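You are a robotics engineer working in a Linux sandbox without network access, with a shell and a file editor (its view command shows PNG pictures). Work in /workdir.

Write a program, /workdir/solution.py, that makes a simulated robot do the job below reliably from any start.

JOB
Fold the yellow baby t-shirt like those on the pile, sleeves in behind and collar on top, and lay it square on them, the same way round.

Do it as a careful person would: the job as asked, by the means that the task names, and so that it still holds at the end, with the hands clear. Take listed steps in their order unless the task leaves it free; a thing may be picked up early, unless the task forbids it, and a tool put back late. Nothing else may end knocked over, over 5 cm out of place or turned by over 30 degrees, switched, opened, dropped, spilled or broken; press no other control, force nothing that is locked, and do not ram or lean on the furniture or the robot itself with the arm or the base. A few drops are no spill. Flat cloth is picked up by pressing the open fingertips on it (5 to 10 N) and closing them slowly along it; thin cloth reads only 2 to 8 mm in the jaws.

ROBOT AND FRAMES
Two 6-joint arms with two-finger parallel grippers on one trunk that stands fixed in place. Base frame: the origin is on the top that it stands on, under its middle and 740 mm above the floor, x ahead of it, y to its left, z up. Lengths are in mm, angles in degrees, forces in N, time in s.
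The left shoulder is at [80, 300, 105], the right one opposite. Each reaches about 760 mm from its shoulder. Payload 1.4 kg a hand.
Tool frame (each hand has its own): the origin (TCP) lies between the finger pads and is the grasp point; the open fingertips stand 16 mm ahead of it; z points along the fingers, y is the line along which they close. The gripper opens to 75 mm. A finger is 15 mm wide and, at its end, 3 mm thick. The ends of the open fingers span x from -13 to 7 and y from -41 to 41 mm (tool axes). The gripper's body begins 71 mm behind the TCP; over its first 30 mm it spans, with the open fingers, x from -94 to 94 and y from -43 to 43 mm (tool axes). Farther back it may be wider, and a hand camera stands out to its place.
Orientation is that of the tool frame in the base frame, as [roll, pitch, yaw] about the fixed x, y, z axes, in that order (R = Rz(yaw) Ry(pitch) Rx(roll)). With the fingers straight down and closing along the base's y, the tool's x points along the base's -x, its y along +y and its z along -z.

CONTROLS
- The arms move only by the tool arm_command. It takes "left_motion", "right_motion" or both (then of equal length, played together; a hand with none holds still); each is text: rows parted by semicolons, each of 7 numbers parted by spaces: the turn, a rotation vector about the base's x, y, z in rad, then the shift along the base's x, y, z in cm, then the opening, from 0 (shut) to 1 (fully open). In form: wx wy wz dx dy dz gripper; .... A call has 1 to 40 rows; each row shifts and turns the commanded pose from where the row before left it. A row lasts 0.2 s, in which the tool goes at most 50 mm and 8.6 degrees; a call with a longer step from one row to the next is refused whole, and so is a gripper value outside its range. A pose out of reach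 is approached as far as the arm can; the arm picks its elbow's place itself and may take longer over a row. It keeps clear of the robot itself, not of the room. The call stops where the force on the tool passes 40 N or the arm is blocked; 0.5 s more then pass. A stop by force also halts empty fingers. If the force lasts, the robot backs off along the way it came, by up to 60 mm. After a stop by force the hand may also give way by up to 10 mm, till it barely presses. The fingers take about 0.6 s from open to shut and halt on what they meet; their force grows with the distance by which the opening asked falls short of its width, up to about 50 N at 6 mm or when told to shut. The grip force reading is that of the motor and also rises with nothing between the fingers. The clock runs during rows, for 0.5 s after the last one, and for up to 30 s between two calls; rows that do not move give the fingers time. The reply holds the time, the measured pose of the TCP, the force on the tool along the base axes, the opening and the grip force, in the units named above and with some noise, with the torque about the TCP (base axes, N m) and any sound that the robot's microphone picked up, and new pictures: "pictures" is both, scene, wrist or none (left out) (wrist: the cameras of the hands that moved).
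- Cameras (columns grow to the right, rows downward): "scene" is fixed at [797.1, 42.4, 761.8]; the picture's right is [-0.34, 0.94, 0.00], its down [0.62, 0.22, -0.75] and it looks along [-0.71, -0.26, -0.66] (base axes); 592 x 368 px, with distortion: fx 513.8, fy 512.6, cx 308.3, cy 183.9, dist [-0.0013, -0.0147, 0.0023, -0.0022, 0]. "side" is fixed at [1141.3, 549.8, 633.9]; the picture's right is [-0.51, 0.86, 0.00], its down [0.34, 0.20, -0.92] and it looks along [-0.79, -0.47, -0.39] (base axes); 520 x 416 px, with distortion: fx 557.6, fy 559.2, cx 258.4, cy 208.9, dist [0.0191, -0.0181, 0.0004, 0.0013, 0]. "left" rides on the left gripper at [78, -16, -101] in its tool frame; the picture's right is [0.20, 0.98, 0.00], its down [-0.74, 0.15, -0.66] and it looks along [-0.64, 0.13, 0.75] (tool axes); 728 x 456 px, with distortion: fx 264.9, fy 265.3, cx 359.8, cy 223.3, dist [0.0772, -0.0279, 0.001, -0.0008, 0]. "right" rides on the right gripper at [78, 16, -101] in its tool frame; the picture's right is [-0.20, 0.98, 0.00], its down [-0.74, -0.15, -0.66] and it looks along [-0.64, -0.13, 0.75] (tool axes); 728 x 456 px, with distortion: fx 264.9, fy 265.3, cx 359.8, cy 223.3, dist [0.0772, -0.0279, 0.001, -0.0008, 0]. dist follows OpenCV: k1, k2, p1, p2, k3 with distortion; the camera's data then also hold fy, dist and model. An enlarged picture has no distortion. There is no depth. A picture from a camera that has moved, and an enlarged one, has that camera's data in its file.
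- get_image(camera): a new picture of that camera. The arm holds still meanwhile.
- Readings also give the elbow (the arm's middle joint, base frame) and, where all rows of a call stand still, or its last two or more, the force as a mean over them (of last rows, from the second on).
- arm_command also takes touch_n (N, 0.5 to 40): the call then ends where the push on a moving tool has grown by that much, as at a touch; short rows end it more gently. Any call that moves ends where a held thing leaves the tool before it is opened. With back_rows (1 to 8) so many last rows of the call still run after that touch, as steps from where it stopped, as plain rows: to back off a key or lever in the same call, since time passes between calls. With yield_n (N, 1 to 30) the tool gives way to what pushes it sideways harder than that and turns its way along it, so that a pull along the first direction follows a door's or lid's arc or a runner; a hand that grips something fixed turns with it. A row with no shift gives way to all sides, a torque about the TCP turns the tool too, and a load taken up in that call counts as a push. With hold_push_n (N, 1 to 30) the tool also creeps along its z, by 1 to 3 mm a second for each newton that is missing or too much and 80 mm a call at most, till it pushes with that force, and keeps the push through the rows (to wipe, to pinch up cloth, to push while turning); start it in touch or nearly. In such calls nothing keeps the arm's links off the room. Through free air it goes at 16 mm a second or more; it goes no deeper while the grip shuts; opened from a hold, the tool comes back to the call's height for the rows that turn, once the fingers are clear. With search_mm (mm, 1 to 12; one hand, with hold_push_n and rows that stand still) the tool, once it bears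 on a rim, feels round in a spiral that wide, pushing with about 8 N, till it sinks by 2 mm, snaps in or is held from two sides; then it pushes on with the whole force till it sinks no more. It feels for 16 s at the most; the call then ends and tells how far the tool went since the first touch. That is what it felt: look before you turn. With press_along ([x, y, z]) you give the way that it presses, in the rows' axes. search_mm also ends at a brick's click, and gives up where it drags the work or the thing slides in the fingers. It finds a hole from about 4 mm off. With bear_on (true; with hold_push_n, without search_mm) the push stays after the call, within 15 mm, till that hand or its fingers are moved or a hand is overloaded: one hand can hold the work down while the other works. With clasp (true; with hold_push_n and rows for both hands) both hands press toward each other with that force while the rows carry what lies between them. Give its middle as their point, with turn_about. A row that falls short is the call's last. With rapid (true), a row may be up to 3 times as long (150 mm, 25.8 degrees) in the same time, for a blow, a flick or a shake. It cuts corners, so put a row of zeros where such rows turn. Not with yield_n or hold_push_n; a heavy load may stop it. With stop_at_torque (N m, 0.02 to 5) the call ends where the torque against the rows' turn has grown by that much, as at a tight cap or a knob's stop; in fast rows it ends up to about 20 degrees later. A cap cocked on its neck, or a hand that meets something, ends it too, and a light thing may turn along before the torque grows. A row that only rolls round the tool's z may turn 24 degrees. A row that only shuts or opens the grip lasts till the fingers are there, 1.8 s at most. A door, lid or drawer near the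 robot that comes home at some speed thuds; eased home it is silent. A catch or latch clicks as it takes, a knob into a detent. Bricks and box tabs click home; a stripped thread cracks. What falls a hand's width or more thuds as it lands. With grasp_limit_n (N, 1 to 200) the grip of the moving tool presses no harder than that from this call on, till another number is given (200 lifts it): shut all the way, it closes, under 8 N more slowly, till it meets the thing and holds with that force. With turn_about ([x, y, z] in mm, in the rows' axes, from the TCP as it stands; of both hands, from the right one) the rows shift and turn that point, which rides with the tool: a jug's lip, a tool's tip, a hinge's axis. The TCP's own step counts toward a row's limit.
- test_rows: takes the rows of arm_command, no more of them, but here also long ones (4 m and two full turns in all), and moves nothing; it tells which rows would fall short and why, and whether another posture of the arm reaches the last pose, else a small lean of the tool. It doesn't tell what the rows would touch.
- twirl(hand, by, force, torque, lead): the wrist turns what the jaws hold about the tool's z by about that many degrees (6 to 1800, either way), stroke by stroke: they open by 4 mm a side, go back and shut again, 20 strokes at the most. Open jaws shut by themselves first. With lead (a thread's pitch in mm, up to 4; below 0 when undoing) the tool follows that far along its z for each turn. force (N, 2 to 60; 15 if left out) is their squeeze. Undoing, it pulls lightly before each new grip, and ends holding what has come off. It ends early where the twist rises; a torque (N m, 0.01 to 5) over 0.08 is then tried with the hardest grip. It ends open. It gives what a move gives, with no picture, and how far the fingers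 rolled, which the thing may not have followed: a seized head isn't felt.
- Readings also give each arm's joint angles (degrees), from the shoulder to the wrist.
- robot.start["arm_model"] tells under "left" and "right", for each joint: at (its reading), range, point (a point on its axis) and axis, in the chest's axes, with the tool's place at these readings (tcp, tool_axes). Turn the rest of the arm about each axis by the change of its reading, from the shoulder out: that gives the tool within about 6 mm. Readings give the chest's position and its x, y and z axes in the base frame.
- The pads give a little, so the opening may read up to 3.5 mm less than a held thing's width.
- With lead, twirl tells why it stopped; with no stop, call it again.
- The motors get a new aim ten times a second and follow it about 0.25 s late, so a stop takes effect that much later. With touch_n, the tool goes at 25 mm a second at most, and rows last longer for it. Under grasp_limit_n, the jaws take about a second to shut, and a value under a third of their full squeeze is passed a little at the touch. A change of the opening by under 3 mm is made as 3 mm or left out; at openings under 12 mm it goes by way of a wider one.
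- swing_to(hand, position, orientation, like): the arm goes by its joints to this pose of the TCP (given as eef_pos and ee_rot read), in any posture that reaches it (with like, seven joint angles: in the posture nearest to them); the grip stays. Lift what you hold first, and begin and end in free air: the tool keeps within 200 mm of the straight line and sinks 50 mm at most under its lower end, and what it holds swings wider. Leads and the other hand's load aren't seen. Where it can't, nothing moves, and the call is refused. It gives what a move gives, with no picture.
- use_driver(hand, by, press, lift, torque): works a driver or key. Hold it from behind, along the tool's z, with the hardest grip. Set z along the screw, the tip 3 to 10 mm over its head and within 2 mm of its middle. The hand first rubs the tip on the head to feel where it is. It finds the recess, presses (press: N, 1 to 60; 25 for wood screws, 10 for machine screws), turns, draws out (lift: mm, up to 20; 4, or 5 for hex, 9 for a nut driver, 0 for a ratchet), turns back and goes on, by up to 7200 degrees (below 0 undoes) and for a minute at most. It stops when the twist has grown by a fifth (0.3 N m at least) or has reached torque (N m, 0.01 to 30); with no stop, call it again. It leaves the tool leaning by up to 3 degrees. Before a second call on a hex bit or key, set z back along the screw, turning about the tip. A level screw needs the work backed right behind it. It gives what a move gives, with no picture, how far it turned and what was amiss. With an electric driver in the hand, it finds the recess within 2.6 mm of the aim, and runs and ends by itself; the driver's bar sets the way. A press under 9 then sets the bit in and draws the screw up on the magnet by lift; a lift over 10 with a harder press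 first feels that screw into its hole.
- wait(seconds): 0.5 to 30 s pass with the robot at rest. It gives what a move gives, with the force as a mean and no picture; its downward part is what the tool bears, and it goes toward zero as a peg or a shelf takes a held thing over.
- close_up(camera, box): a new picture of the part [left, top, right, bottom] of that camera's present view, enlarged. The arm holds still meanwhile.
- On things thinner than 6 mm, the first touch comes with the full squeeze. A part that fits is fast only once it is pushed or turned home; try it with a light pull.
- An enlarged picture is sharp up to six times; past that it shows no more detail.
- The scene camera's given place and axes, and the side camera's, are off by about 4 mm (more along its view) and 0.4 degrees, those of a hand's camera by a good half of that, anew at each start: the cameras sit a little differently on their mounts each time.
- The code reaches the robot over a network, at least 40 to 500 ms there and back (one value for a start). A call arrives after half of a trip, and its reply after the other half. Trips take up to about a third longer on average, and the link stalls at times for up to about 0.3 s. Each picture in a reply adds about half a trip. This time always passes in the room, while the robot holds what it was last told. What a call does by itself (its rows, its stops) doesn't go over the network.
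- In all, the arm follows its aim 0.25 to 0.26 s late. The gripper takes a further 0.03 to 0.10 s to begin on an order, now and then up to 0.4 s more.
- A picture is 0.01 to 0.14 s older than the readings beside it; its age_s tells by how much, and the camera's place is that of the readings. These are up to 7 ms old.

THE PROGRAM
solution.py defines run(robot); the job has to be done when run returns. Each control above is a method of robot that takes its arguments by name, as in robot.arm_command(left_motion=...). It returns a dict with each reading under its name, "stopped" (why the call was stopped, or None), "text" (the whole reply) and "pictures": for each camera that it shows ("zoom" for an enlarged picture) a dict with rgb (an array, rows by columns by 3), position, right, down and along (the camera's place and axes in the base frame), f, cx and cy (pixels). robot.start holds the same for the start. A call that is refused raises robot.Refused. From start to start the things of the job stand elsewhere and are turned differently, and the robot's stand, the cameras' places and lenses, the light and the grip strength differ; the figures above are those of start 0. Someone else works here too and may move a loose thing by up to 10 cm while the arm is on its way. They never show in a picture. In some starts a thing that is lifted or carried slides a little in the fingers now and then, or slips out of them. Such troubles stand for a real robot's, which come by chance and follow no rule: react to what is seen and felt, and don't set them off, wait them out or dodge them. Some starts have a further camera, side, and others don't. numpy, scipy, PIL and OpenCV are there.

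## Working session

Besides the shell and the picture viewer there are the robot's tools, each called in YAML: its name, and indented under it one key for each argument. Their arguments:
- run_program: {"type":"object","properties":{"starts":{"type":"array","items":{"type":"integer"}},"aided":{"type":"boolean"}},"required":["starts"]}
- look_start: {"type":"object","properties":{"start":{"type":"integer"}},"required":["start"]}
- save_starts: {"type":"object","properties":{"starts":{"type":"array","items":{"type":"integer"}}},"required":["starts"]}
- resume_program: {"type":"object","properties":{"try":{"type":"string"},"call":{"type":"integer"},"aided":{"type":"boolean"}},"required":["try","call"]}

Start 0 reads:
time_s: 0.0
left_eef_pos: [399.6, 296.5, 124.3]
left_ee_rot: [-179.5, 0.5, -179.4]
left_wrist_force: [-0.1, 0.0, -0.3]
left_torque: [-0.01, 0.01, -0.02]
left_width: 74.9
left_grip_force: 0.1
left_joint angles: [0.3, 24.7, 0.0, 74.5, 80.3, 89.5, 0.8]
left_elbow: [190.0, 299.2, 345.0]
right_eef_pos: [399.6, -295.9, 130.8]
right_ee_rot: [179.4, 0.5, 179.5]
right_wrist_force: [-1.1, 0.7, 0.4]
right_torque: [-0.02, -0.06, 0.0]
right_width: 74.9
right_grip_force: 0.1
right_joint angles: [0.3, 24.8, 0.0, 72.9, 81.8, 89.4, 0.7]
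right_elbow: [191.0, -299.1, 345.0]
chest position: [-0.1, 0.0, 105.0]
chest axes: [[1.0, 0.0, 0.0], [0.0, 1.0, 0.0], [0.0, 0.0, 1.0]]
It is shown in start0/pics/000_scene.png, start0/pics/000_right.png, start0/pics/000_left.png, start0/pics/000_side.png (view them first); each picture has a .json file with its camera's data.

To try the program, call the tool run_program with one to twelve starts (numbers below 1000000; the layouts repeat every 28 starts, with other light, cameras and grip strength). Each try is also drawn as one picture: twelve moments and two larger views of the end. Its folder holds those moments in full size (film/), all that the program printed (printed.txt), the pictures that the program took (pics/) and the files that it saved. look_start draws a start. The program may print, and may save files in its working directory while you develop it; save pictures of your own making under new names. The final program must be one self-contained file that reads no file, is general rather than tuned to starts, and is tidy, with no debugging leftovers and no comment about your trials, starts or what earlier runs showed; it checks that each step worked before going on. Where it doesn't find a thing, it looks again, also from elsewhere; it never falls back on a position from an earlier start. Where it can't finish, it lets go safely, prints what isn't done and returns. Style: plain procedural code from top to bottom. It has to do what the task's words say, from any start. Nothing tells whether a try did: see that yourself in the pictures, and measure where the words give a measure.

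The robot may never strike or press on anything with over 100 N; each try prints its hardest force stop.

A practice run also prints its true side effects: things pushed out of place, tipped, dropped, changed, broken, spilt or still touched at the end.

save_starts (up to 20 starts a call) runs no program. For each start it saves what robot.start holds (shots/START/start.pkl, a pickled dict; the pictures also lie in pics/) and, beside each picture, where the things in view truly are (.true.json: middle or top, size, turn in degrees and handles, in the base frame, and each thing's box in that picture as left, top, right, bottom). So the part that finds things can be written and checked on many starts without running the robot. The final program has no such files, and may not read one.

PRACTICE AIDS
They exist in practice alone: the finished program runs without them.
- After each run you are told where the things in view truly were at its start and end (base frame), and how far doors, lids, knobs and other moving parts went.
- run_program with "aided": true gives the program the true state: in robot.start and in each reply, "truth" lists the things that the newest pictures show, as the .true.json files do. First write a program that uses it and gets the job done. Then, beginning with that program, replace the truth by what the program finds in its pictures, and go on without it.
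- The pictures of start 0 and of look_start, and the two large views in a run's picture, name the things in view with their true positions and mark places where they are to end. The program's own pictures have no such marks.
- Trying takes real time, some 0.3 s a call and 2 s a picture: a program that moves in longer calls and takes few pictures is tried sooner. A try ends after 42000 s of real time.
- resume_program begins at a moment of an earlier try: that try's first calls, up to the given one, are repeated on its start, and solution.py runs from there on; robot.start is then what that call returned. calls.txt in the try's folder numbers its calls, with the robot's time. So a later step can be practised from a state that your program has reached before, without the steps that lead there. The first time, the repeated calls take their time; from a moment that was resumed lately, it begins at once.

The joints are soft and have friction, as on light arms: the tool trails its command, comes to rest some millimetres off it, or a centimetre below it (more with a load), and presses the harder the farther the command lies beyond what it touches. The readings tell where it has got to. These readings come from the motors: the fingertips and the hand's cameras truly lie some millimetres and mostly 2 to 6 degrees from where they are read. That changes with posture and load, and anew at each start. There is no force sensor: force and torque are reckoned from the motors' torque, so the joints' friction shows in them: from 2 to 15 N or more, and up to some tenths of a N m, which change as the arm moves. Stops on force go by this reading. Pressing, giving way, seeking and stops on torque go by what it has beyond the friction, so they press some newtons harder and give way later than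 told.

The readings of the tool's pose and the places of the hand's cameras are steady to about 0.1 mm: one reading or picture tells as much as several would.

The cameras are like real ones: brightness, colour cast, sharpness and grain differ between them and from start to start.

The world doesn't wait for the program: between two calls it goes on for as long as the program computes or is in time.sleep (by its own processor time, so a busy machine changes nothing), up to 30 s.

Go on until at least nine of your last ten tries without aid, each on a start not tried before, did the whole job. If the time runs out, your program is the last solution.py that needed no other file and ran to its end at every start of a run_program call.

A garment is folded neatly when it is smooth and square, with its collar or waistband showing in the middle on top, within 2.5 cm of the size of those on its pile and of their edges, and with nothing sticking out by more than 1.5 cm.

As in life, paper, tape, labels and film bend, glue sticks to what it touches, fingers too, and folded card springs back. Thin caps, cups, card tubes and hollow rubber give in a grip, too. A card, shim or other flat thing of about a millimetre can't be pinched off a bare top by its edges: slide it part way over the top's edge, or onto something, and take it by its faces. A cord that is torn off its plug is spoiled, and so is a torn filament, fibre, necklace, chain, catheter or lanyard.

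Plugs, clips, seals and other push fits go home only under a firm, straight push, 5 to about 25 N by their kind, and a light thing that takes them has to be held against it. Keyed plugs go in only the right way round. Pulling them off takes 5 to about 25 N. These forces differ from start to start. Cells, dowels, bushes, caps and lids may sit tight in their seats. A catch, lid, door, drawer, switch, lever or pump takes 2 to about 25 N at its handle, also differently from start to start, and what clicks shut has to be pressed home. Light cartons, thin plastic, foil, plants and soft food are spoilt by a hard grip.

```bash
cd /workdir; ls -laR . | head -60; for f in start0/pics/*.json; do echo $f; cat $f; echo; done; nproc; free -g; python3 -c "import cv2, scipy, numpy; print(cv2.__version__, scipy.__version__, numpy.__version__)"
```

```text
.:
total 16
drwxr-xr-x  4 agent agent 4096 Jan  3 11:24 .
drwxr-xr-x 22 root  root  4096 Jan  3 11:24 ..
drwxr-xr-x  2 agent agent 4096 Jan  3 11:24 pics
drwxr-xr-x  3 agent agent 4096 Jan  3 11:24 start0

./pics:
total 8
drwxr-xr-x 2 agent agent 4096 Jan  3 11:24 .
drwxr-xr-x 4 agent agent 4096 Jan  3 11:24 ..

./start0:
total 12
drwxr-xr-x 3 agent agent 4096 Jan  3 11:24 .
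drwxr-xr-x 4 agent agent 4096 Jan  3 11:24 ..
drwxr-xr-x 2 agent agent 4096 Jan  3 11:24 pics

./start0/pics:
total 1292
drwxr-xr-x 2 agent agent   4096 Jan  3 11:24 .
drwxr-xr-x 3 agent agent   4096 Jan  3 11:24 ..
-rw-r--r-- 1 agent agent    273 Jan  1  1970 000_left.json
-rw-r--r-- 1 agent agent 392840 Jan  1  1970 000_left.png
-rw-r--r-- 1 agent agent    274 Jan  1  1970 000_right.json
-rw-r--r-- 1 agent agent 354725 Jan  1  1970 000_right.png
-rw-r--r-- 1 agent agent    273 Jan  1  1970 000_scene.json
-rw-r--r-- 1 agent agent 255533 Jan  1  1970 000_scene.png
-rw-r--r-- 1 agent agent    273 Jan  1  1970 000_side.json
-rw-r--r-- 1 agent agent 286722 Jan  1  1970 000_side.png
start0/pics/000_left.json
{"position": [321.6, 280.5, 224.4], "right": [-0.2136, 0.9769, -0.0107], "down": [0.731, 0.1671, 0.6616], "along": [0.6481, 0.1335, -0.7497], "f": 264.9, "cx": 359.8, "cy": 223.3, "fy": 265.3, "dist": [0.0772, -0.0279, 0.001, -0.0008, 0], "model": "radial", "age_s": 0.081}
start0/pics/000_right.json
{"position": [320.7, -280.1, 229.9], "right": [0.2097, 0.9777, 0.0113], "down": [0.732, -0.1647, 0.6612], "along": [0.6483, -0.1304, -0.7501], "f": 264.9, "cx": 359.8, "cy": 223.3, "fy": 265.3, "dist": [0.0772, -0.0279, 0.001, -0.0008, 0], "model": "radial", "age_s": 0.098}
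start0/pics/000_scene.json
{"position": [797.1, 42.4, 761.8], "right": [-0.3399, 0.9404, 0.0], "down": [0.6213, 0.2246, -0.7507], "along": [-0.706, -0.2552, -0.6606], "f": 513.8, "cx": 308.3, "cy": 183.9, "fy": 512.6, "dist": [-0.0013, -0.0147, 0.0023, -0.0022, 0], "model": "radial", "age_s": 0.102}
start0/pics/000_side.json
{"position": [1141.3, 549.8, 633.9], "right": [-0.5118, 0.8591, 0.0], "down": [0.3351, 0.1996, -0.9208], "along": [-0.791, -0.4713, -0.3901], "f": 557.6, "cx": 258.4, "cy": 208.9, "fy": 559.2, "dist": [0.0191, -0.0181, 0.0004, 0.0013, 0], "model": "radial", "age_s": 0.076}
2
               total        used        free      shared  buff/cache   available
Mem:               3           0           3           0           0           3
Swap:              0           0           0
4.12.0 1.16.1 2.3.5
```

View /workdir/start0/pics/000_scene.png

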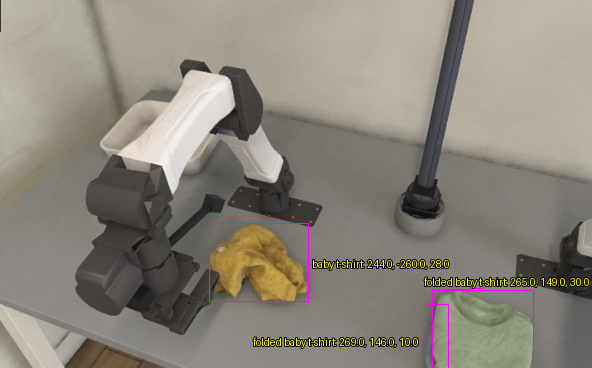

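View /workdir/start0/pics/000_side.png

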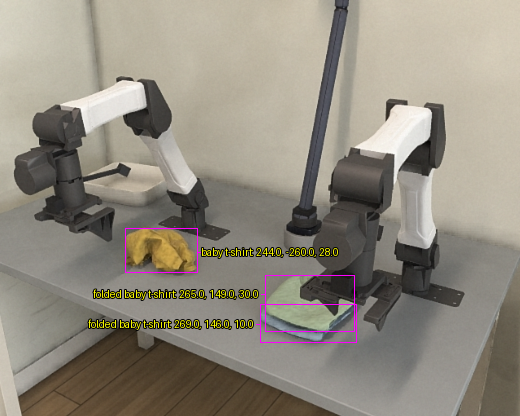

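View /workdir/start0/pics/000_left.png

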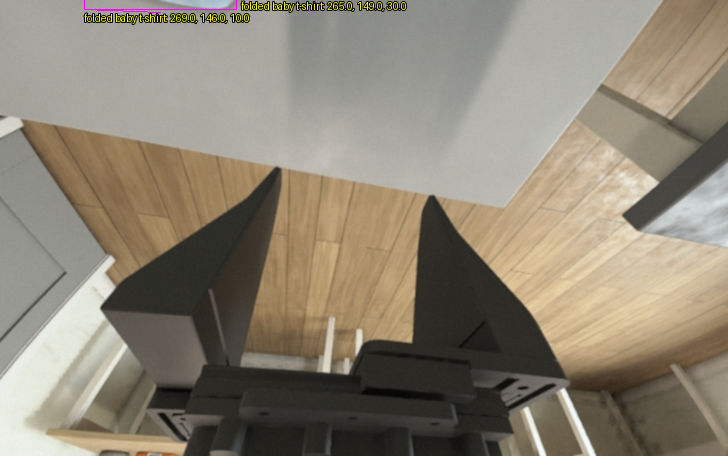

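View /workdir/start0/pics/000_right.png

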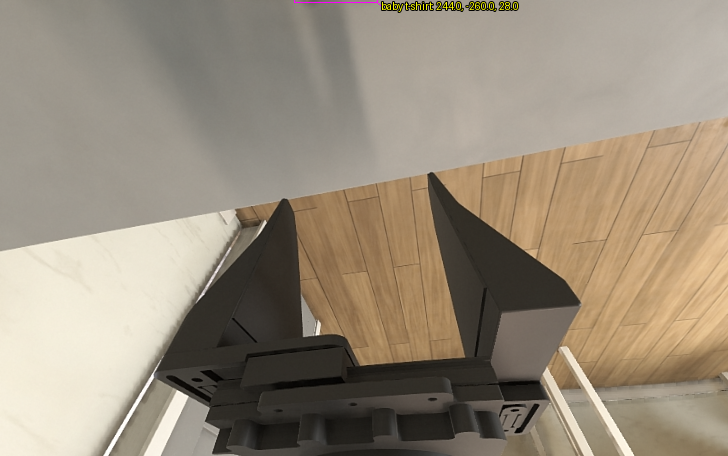

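save_starts:
  starts: [0,1,2,3,4,5,6,7,8,9,10,11,12,13,14,15,16,17,18,19]

```text
shots/0: start.pkl, pics/000_scene.true.json, pics/000_right.true.json, pics/000_left.true.json, pics/000_side.true.json
shots/1: start.pkl, pics/000_scene.true.json, pics/000_right.true.json, pics/000_left.true.json, pics/000_side.true.json
shots/2: start.pkl, pics/000_scene.true.json, pics/000_right.true.json, pics/000_left.true.json, pics/000_side.true.json
shots/3: start.pkl, pics/000_scene.true.json, pics/000_right.true.json, pics/000_left.true.json, pics/000_side.true.json
shots/4: start.pkl, pics/000_scene.true.json, pics/000_right.true.json, pics/000_left.true.json, pics/000_side.true.json
shots/5: start.pkl, pics/000_scene.true.json, pics/000_right.true.json, pics/000_left.true.json, pics/000_side.true.json
shots/6: start.pkl, pics/000_scene.true.json, pics/000_right.true.json, pics/000_left.true.json, pics/000_side.true.json
shots/7: start.pkl, pics/000_scene.true.json, pics/000_right.true.json, pics/000_left.true.json, pics/000_side.true.json
shots/8: start.pkl, pics/000_scene.true.json, pics/000_right.true.json, pics/000_left.true.json, pics/000_side.true.json
shots/9: start.pkl, pics/000_scene.true.json, pics/000_right.true.json, pics/000_left.true.json, pics/000_side.true.json
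shots/10: start.pkl, pics/000_scene.true.json, pics/000_right.true.json, pics/000_left.true.json, pics/000_side.true.json
shots/11: start.pkl, pics/000_scene.true.json, pics/000_right.true.json, pics/000_left.true.json, pics/000_side.true.json
shots/12: start.pkl, pics/000_scene.true.json, pics/000_right.true.json, pics/000_left.true.json, pics/000_side.true.json
shots/13: start.pkl, pics/000_scene.true.json, pics/000_right.true.json, pics/000_left.true.json, pics/000_side.true.json
shots/14: start.pkl, pics/000_scene.true.json, pics/000_right.true.json, pics/000_left.true.json, pics/000_side.true.json
shots/15: start.pkl, pics/000_scene.true.json, pics/000_right.true.json, pics/000_left.true.json, pics/000_side.true.json
shots/16: start.pkl, pics/000_scene.true.json, pics/000_right.true.json, pics/000_left.true.json, pics/000_side.true.json
shots/17: start.pkl, pics/000_scene.true.json, pics/000_right.true.json, pics/000_left.true.json, pics/000_side.true.json
shots/18: start.pkl, pics/000_scene.true.json, pics/000_right.true.json, pics/000_left.true.json, pics/000_side.true.json
shots/19: start.pkl, pics/000_scene.true.json, pics/000_right.true.json, pics/000_left.true.json, pics/000_side.true.json
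```

look_start:
  start: 1

```text
time_s: 0.0
left_eef_pos: [399.1, 296.7, 115.0]
left_ee_rot: [-179.6, 0.3, -179.6]
left_wrist_force: [-0.7, -0.3, -0.5]
left_torque: [0.0, -0.02, 0.0]
left_width: 75.0
left_grip_force: 0.1
left_joint angles: [0.3, 24.6, 0.0, 76.8, 78.3, 89.6, 0.7]
left_elbow: [190.1, 299.1, 345.0]
right_eef_pos: [399.6, -297.2, 130.6]
right_ee_rot: [179.6, 0.4, 179.5]
right_wrist_force: [-0.8, 0.4, -1.1]
right_torque: [-0.02, 0.0, 0.02]
right_width: 75.0
right_grip_force: 0.1
right_joint angles: [0.2, 24.9, 0.0, 72.8, 81.9, 89.6, 0.7]
right_elbow: [190.9, -300.1, 345.0]
chest position: [0.0, -0.0, 105.0]
chest axes: [[1.0, 0.0, 0.0], [0.0, 1.0, 0.0], [0.0, 0.0, 1.0]]
pictures: runs/002_start1/pics/000_scene.png, runs/002_start1/pics/000_right.png, runs/002_start1/pics/000_left.png, runs/002_start1/pics/000_side.png
```

save_starts:
  starts: [20,21,22,23,24,25,26,27,28,29]

```text
shots/20: start.pkl, pics/000_scene.true.json, pics/000_right.true.json, pics/000_left.true.json, pics/000_side.true.json
shots/21: start.pkl, pics/000_scene.true.json, pics/000_right.true.json, pics/000_left.true.json, pics/000_side.true.json
shots/22: start.pkl, pics/000_scene.true.json, pics/000_right.true.json, pics/000_left.true.json, pics/000_side.true.json
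shots/23: start.pkl, pics/000_scene.true.json, pics/000_right.true.json, pics/000_left.true.json, pics/000_side.true.json
shots/24: start.pkl, pics/000_scene.true.json, pics/000_right.true.json, pics/000_left.true.json, pics/000_side.true.json
shots/25: start.pkl, pics/000_scene.true.json, pics/000_right.true.json, pics/000_left.true.json, pics/000_side.true.json
shots/26: start.pkl, pics/000_scene.true.json, pics/000_right.true.json, pics/000_left.true.json, pics/000_side.true.json
shots/27: start.pkl, pics/000_scene.true.json, pics/000_right.true.json, pics/000_left.true.json, pics/000_side.true.json
shots/28: start.pkl, pics/000_scene.true.json, pics/000_right.true.json, pics/000_left.true.json, pics/000_side.true.json
shots/29: start.pkl, pics/000_scene.true.json, pics/000_right.true.json, pics/000_left.true.json, pics/000_side.true.json
```

```bash
cd /workdir; cat shots/0/pics/000_scene.true.json; echo; cat shots/1/pics/000_scene.true.json; echo; python3 -c "
import pickle
d=pickle.load(open('shots/0/start.pkl','rb'))
for k,v in d.items():
    if k=='pictures':
        for c,p in v.items(): print(c,{a:(b if a!='rgb' else b.shape) for a,b in p.items()})
    else: print(k,':',v)
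"; ls shots/*/pics | head -40; pip list 2>/dev/null; which gcc g++ cc clang
```

```text
{"time_s": 0.0, "things": [{"name": "baby t-shirt", "centre": [244.0, -260.0, 28.0], "corners": [[237.0, -159.0, 2.0], [136.0, -314.0, 2.0], [283.0, -335.0, 29.0], [295.0, -165.0, 24.0]], "top_z": 88.0, "own_corners": [[265.0, -237.0, 1.0], [231.0, -218.0, 1.0], [189.0, -289.0, 1.0], [299.0, -176.0, 24.0]], "lies_open": 0.25, "neck": [310.0, -307.0, 8.0], "box": [209, 223, 308, 301]}, {"name": "folded baby t-shirt", "centre": [265.0, 149.0, 30.0], "size": [163.0, 178.0, 20.0], "yaw": 90.0, "tilt": 0, "foot_top_z": [20.0, 40.0], "box": [432, 290, 533, 378]}, {"name": "folded baby t-shirt", "centre": [269.0, 146.0, 10.0], "size": [163.0, 178.0, 20.0], "yaw": 87.0, "tilt": 0, "foot_top_z": [-2.0, 22.0], "box": [425, 304, 448, 378]}]}
{"time_s": 0.0, "things": [{"name": "baby t-shirt", "centre": [275.0, -188.0, 28.0], "corners": [[244.0, -93.0, 2.0], [182.0, -266.0, 2.0], [330.0, -252.0, 29.0], [301.0, -85.0, 23.0]], "top_z": 88.0, "own_corners": [[289.0, -161.0, 1.0], [252.0, -150.0, 1.0], [228.0, -229.0, 1.0], [308.0, -94.0, 24.0]], "lies_open": 0.25, "neck": [350.0, -219.0, 8.0], "box": [275, 230, 387, 345]}, {"name": "folded baby t-shirt", "centre": [275.0, 183.0, 30.0], "size": [163.0, 178.0, 20.0], "yaw": 97.0, "tilt": 0, "foot_top_z": [20.0, 40.0], "box": [333, 105, 356, 113]}, {"name": "folded baby t-shirt", "centre": [278.0, 181.0, 10.0], "size": [163.0, 178.0, 20.0], "yaw": 94.0, "tilt": 0, "foot_top_z": [-2.0, 22.0]}]}
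stopped : None
text : time_s: 0.0
left_eef_pos: [399.6, 296.5, 124.3]
left_ee_rot: [-179.5, 0.5, -179.4]
left_wrist_force: [-0.1, 0.0, -0.3]
left_torque: [-0.01, 0.01, -0.02]
left_width: 74.9
left_grip_force: 0.1
left_joint angles: [0.3, 24.7, 0.0, 74.5, 80.3, 89.5, 0.8]
left_elbow: [190.0, 299.2, 345.0]
right_eef_pos: [399.6, -295.9, 130.8]
right_ee_rot: [179.4, 0.5, 179.5]
right_wrist_force: [-1.1, 0.7, 0.4]
right_torque: [-0.02, -0.06, 0.0]
right_width: 74.9
right_grip_force: 0.1
right_joint angles: [0.3, 24.8, 0.0, 72.9, 81.8, 89.4, 0.7]
right_elbow: [191.0, -299.1, 345.0]
chest position: [-0.1, 0.0, 105.0]
chest axes: [[1.0, 0.0, 0.0], [0.0, 1.0, 0.0], [0.0, 0.0, 1.0]]
time_s : 0.0
left_eef_pos : [399.6, 296.5, 124.3]
left_ee_rot : [-179.5, 0.5, -179.4]
left_wrist_force : [-0.1, 0.0, -0.3]
left_torque : [-0.01, 0.01, -0.02]
left_width : 74.9
left_grip_force : 0.1
left_joint angles : [0.3, 24.7, 0.0, 74.5, 80.3, 89.5, 0.8]
left_elbow : [190.0, 299.2, 345.0]
right_eef_pos : [399.6, -295.9, 130.8]
right_ee_rot : [179.4, 0.5, 179.5]
right_wrist_force : [-1.1, 0.7, 0.4]
right_torque : [-0.02, -0.06, 0.0]
right_width : 74.9
right_grip_force : 0.1
right_joint angles : [0.3, 24.8, 0.0, 72.9, 81.8, 89.4, 0.7]
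right_elbow : [191.0, -299.1, 345.0]
chest position : [-0.1, 0.0, 105.0]
chest axes : [[1.0, 0.0, 0.0], [0.0, 1.0, 0.0], [0.0, 0.0, 1.0]]
scene {'position': array([797.1,  42.4, 761.8]), 'right': array([-0.3399,  0.9404,  0.    ]), 'down': array([ 0.6213,  0.2246, -0.7507]), 'along': array([-0.706 , -0.2552, -0.6606]), 'f': 513.8, 'cx': 308.3, 'cy': 183.9, 'fy': 512.6, 'dist': array([-0.0013, -0.0147,  0.0023, -0.0022,  0.    ]), 'model': 'radial', 'age_s': 0.102, 'rgb': (368, 592, 3)}
right {'position': array([ 320.7, -280.1,  229.9]), 'right': array([0.2097, 0.9777, 0.0113]), 'down': array([ 0.732 , -0.1647,  0.6612]), 'along': array([ 0.6483, -0.1304, -0.7501]), 'f': 264.9, 'cx': 359.8, 'cy': 223.3, 'fy': 265.3, 'dist': array([ 0.0772, -0.0279,  0.001 , -0.0008,  0.    ]), 'model': 'radial', 'age_s': 0.098, 'rgb': (456, 728, 3)}
left {'position': array([321.6, 280.5, 224.4]), 'right': array([-0.2136,  0.9769, -0.0107]), 'down': array([0.731 , 0.1671, 0.6616]), 'along': array([ 0.6481,  0.1335, -0.7497]), 'f': 264.9, 'cx': 359.8, 'cy': 223.3, 'fy': 265.3, 'dist': array([ 0.0772, -0.0279,  0.001 , -0.0008,  0.    ]), 'model': 'radial', 'age_s': 0.081, 'rgb': (456, 728, 3)}
side {'position': array([1141.3,  549.8,  633.9]), 'right': array([-0.5118,  0.8591,  0.    ]), 'down': array([ 0.3351,  0.1996, -0.9208]), 'along': array([-0.791 , -0.4713, -0.3901]), 'f': 557.6, 'cx': 258.4, 'cy': 208.9, 'fy': 559.2, 'dist': array([ 0.0191, -0.0181,  0.0004,  0.0013,  0.    ]), 'model': 'radial', 'age_s': 0.076, 'rgb': (416, 520, 3)}
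arm_model : {'left': {'at': [0.27, 24.69, 0.0, 74.54, 80.29, 89.53, 0.82], 'range': [[-148.0, 173.0], [-88.0, 118.0], [0.0, 0.0], [2.0, 175.0], [-88.0, 88.0], [2.0, 178.0], [-118.0, 118.0]], 'point': [[60.0, 300.0, -40.9], [80.0, 299.9, 0.0], [80.0, 299.9, 0.0], [190.3, 299.4, 239.9], [441.7, 298.2, 259.8], [481.8, 298.0, 186.2], [442.6, 297.9, 150.5]], 'axis': [[0.0, 0.0, -1.0], [0.0047, 1.0, 0.0], [0.0, 0.0, 0.0], [0.0047, 1.0, 0.0], [0.0047, 1.0, 0.0], [1.0, -0.0047, 0.0084], [-0.0084, 0.0083, 0.9999]], 'slides': [False, False, False, False, False, False, False], 'tcp': [399.7, 296.4, 19.2], 'tool_axes': [[-0.9999, -0.0096, -0.0083], [-0.0095, 0.9999, -0.0084], [0.0084, -0.0083, -0.9999]]}, 'right': {'at': [0.26, 24.81, 0.0, 72.88, 81.84, 89.4, 0.75], 'range': [[-148.0, 173.0], [-88.0, 118.0], [0.0, 0.0], [2.0, 175.0], [-88.0, 88.0], [2.0, 178.0], [-118.0, 118.0]], 'point': [[60.0, -300.0, -40.9], [80.0, -299.9, 0.0], [80.0, -299.9, 0.0], [190.8, -299.4, 239.7], [441.6, -298.2, 266.4], [481.7, -298.1, 192.7], [442.5, -297.9, 157.1]], 'axis': [[0.0, 0.0, 1.0], [-0.0046, 1.0, 0.0], [0.0, 0.0, 0.0], [-0.0046, 1.0, 0.0], [-0.0046, 1.0, 0.0], [-1.0, -0.0046, -0.0083], [0.0083, 0.0105, -0.9999]], 'slides': [False, False, False, False, False, False, False], 'tcp': [399.6, -296.1, 25.7], 'tool_axes': [[-0.9999, 0.0085, -0.0082], [0.0084, 0.9999, 0.0106], [0.0083, 0.0105, -0.9999]]}}
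shots/0/pics:
000_left.json
000_left.png
000_left.true.json
000_right.json
000_right.png
000_right.true.json
000_scene.json
000_scene.png
000_scene.true.json
000_side.json
000_side.png
000_side.true.json

shots/1/pics:
000_left.json
000_left.png
000_left.true.json
000_right.json
000_right.png
000_right.true.json
000_scene.json
000_scene.png
000_scene.true.json
000_side.json
000_side.png
000_side.true.json

shots/10/pics:
000_left.json
000_left.png
000_left.true.json
000_right.json
000_right.png
000_right.true.json
000_scene.json
000_scene.png
000_scene.true.json
000_side.json
000_side.pngwhich: no gcc in (/usr/local/sbin:/usr/local/bin:/usr/sbin:/usr/bin:/sbin:/bin)
which: no g++ in (/usr/local/sbin:/usr/local/bin:/usr/sbin:/usr/bin:/sbin:/bin)
which: no cc in (/usr/local/sbin:/usr/local/bin:/usr/sbin:/usr/bin:/sbin:/bin)
which: no clang in (/usr/local/sbin:/usr/local/bin:/usr/sbin:/usr/bin:/sbin:/bin)
```

View /workdir/view/m0.png

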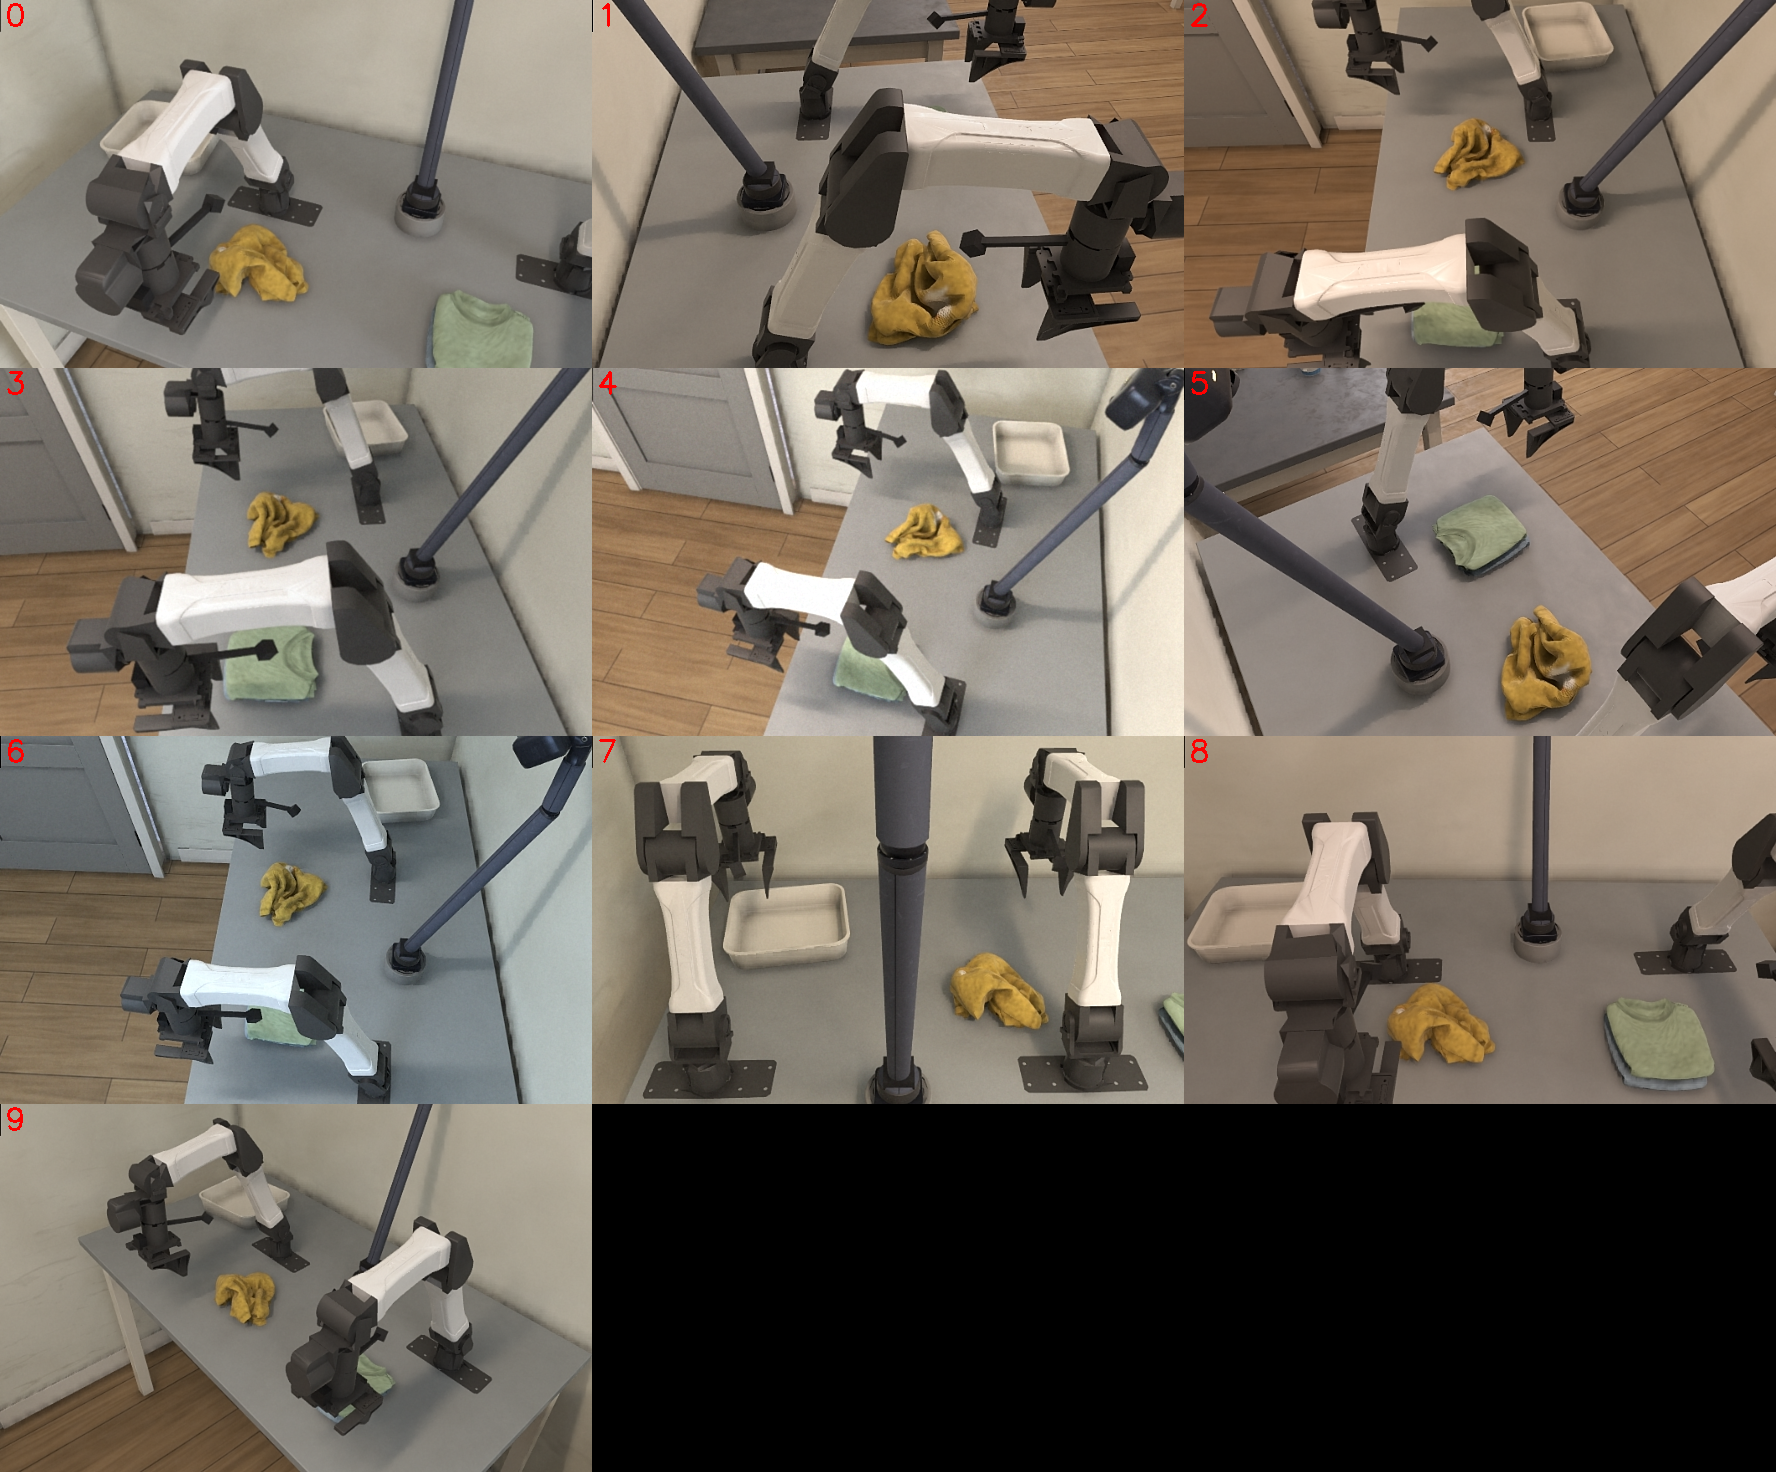

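View /workdir/view/m1.png

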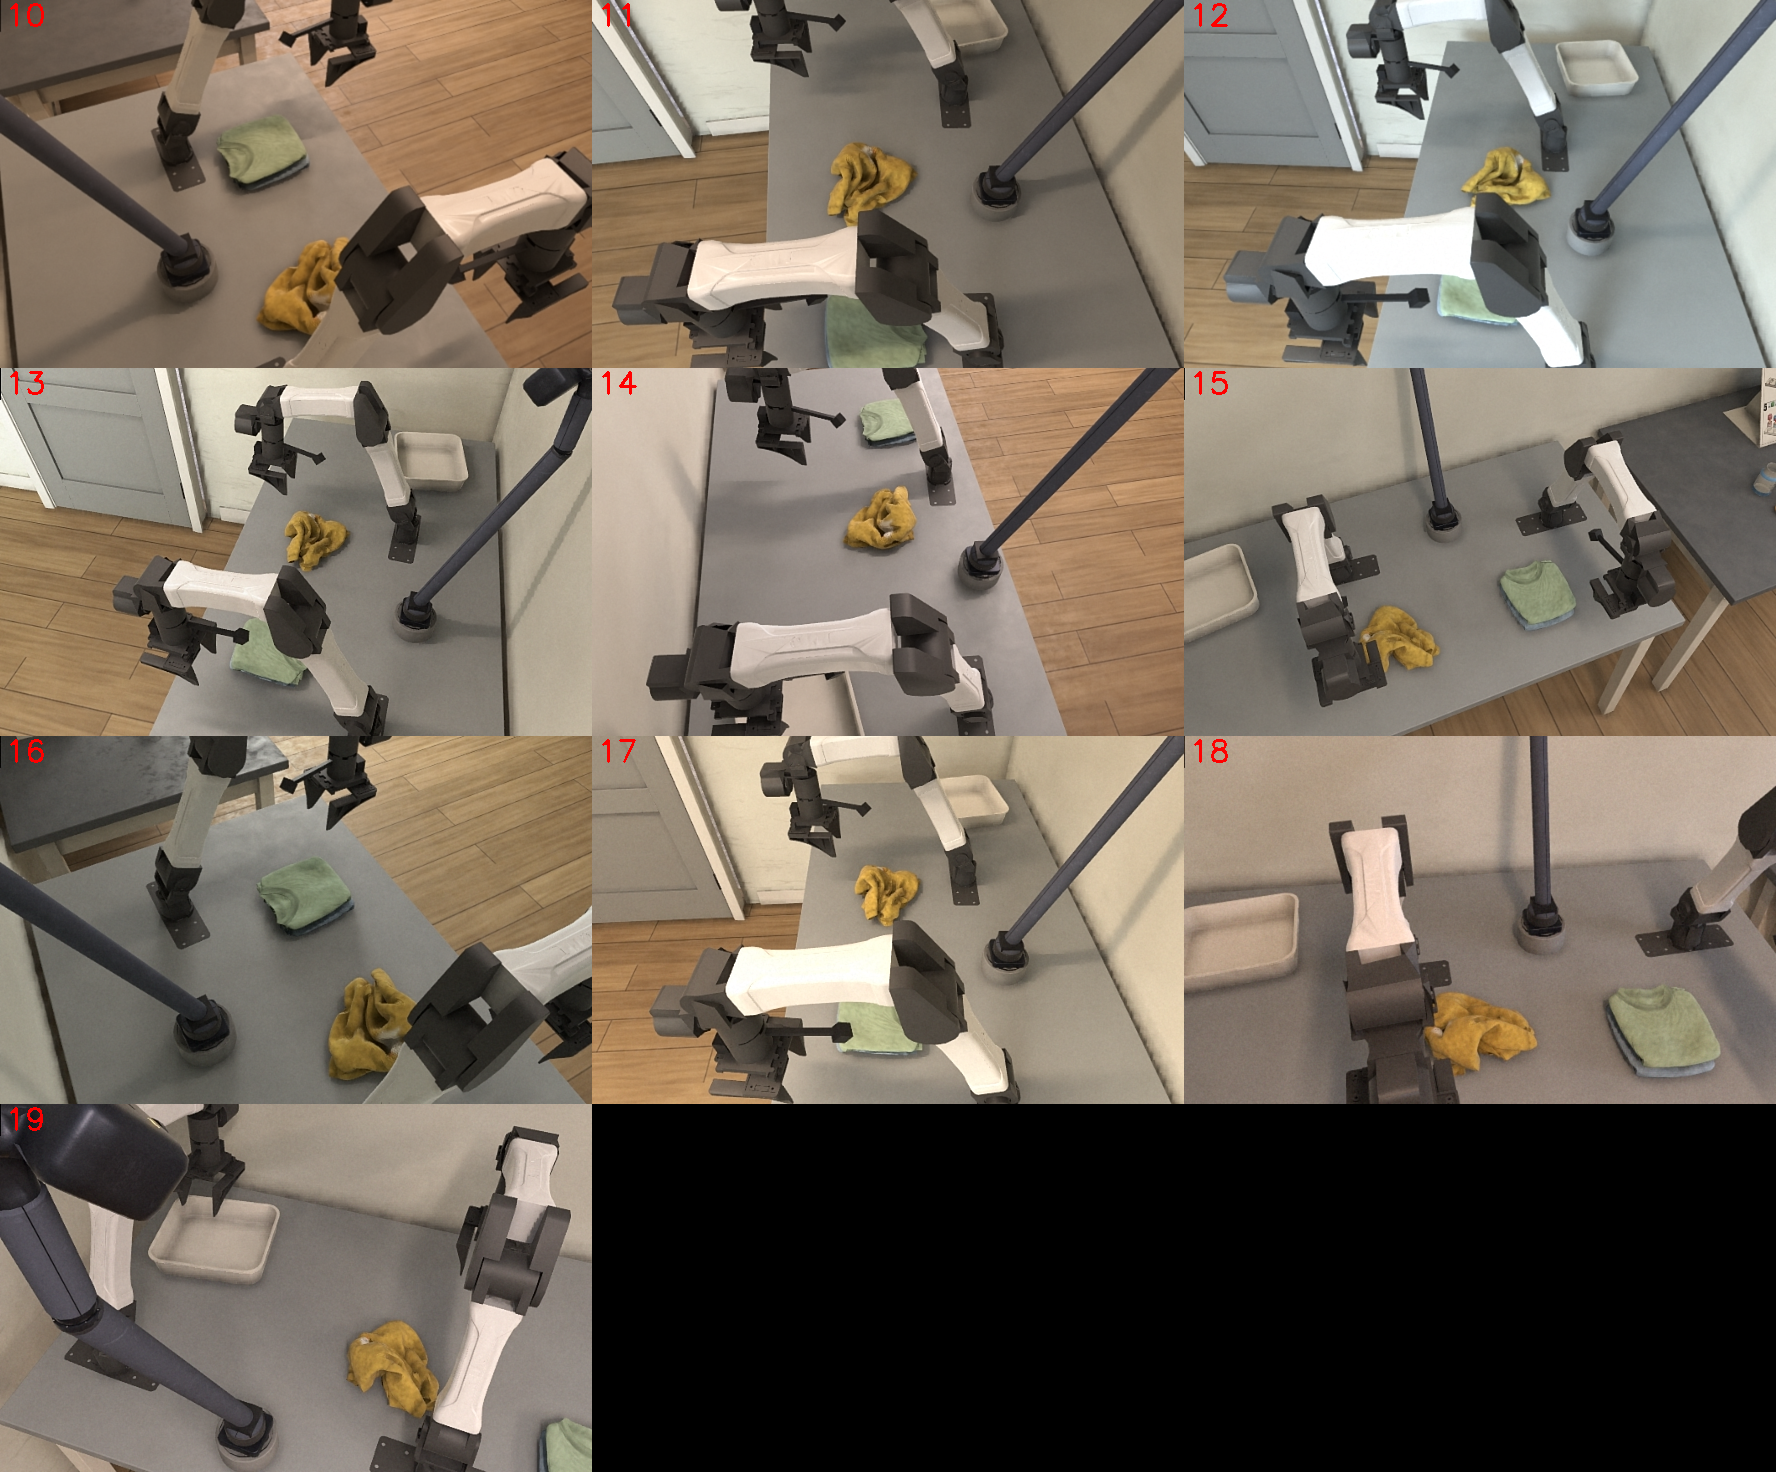

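View /workdir/view/m2.png

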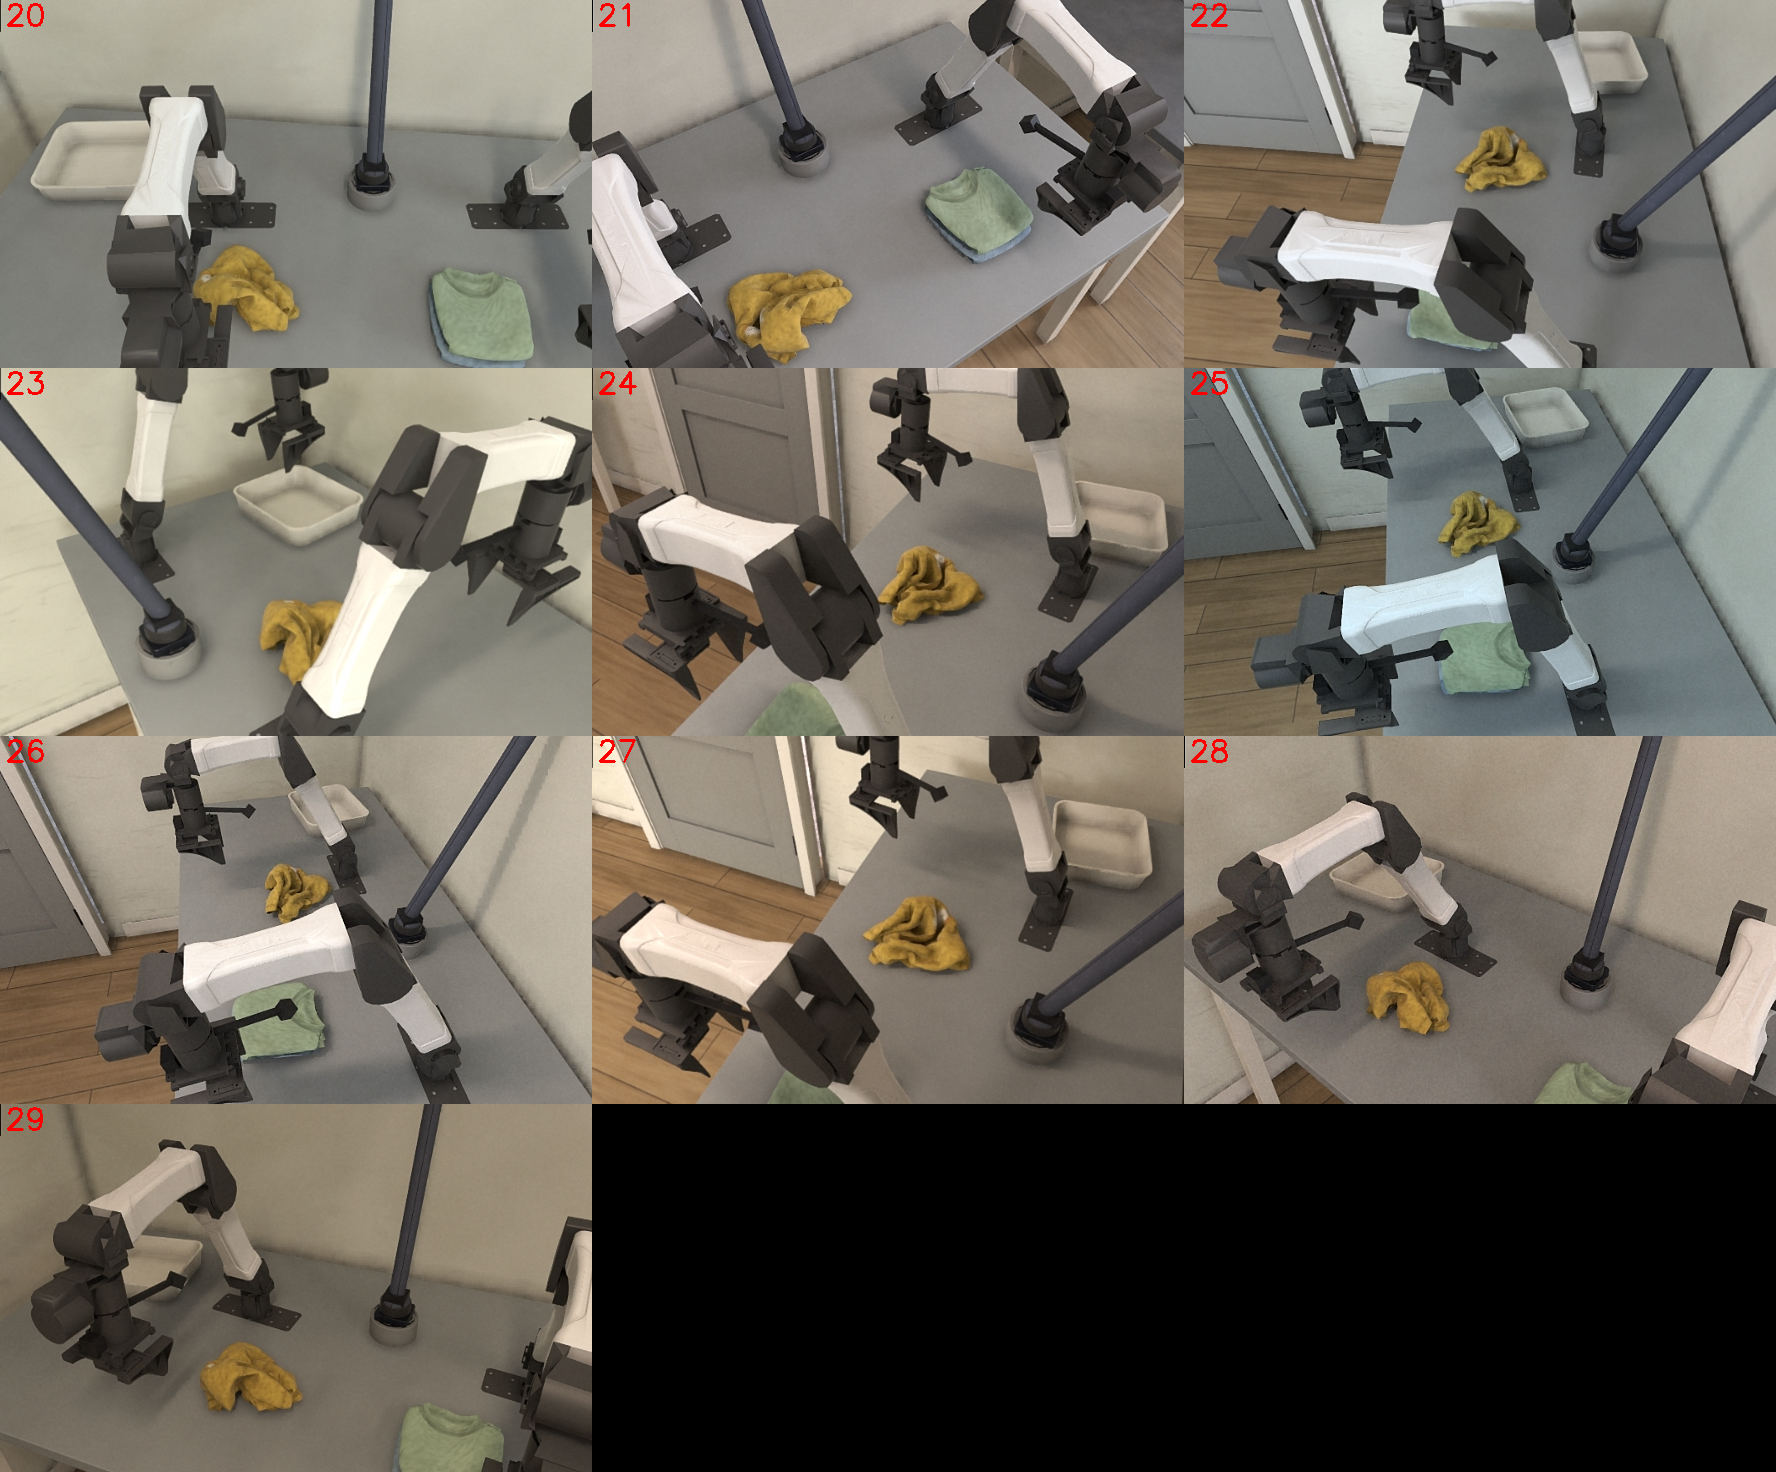

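```bash
cd /workdir; cat > tools/m1.py <<'E'
import pickle, json, numpy as np, cv2, glob
ims=[]
for s in range(0,30,2):
    d=pickle.load(open(f'shots/{s}/start.pkl','rb'))
    p=d['pictures']['side']
    print(s,p['position'],p['along'],p['rgb'].shape,p['f'], d['pictures']['left']['f'], d['pictures']['left']['rgb'].shape)
    im=cv2.resize(p['rgb'],(300,240),interpolation=cv2.INTER_AREA).copy()
    cv2.putText(im,str(s),(5,25),0,1,(255,0,0),2)
    ims.append(im)
cv2.imwrite(f'view/m0.png',np.vstack([np.hstack(ims[i*5:i*5+5]) for i in range(3)])[:,:,::-1])
E
python3 tools/m1.py; python3 -c "
import importlib
for m in ['numba','torch','sklearn','skimage','matplotlib','mujoco','jax','cffi','trimesh','PIL']:
    try: importlib.import_module(m); print(m,'ok')
    except Exception as e: print(m,'no')
"
```

```text
0 [1141.3  549.8  633.9] [-0.791  -0.4713 -0.3901] (416, 520, 3) 557.6 264.9 (456, 728, 3)
2 [994.2 -12.7 376.3] [-0.9768  0.0173 -0.2134] (416, 520, 3) 430.5 264.9 (456, 728, 3)
4 [1281.9  258.8  584.6] [-0.9108 -0.2449 -0.3323] (416, 520, 3) 557.6 264.9 (456, 728, 3)
6 [939.7 295.1 433.7] [-0.8671 -0.3933 -0.3058] (416, 520, 3) 507.8 264.9 (456, 728, 3)
8 [1321.8  184.5  523.2] [-0.945  -0.1747 -0.2766] (416, 520, 3) 557.6 264.9 (456, 728, 3)
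10 [999.9  18.2 322.9] [-0.9893 -0.0254 -0.144 ] (416, 520, 3) 422.2 264.9 (456, 728, 3)
12 [977.4 -35.  444.5] [-0.9554  0.0473 -0.2914] (416, 520, 3) 438.4 264.9 (456, 728, 3)
14 [-723.  -642.5  523.2] [ 0.8313  0.4757 -0.2874] (416, 520, 3) 557.6 264.9 (456, 728, 3)
16 [994.2 -19.8 425. ] [-0.9597  0.0253 -0.2798] (416, 520, 3) 445.8 264.9 (456, 728, 3)
18 [1300.4  277.1  544.1] [-0.9205 -0.2618 -0.29  ] (416, 520, 3) 557.6 264.9 (456, 728, 3)
20 [1752.8   62.1  555.2] [-0.9733 -0.043  -0.2253] (416, 520, 3) 557.6 264.9 (456, 728, 3)
22 [1004.5 -232.5  332.7] [-0.9384  0.2992 -0.173 ] (416, 520, 3) 478.6 264.9 (456, 728, 3)
24 [1318.9  337.7  371. ] [-0.9371 -0.3162 -0.1477] (416, 520, 3) 557.6 264.9 (456, 728, 3)
26 [969.5 201.1 458.2] [-0.8498 -0.4444 -0.2834] (416, 520, 3) 557.6 264.9 (456, 728, 3)
28 [1300.8  311.9  470.2] [-0.9277 -0.2958 -0.228 ] (416, 520, 3) 557.6 264.9 (456, 728, 3)
numba no
torch no
sklearn no
skimage no
matplotlib no
mujoco ok
jax no
cffi no
trimesh no
PIL ok
```

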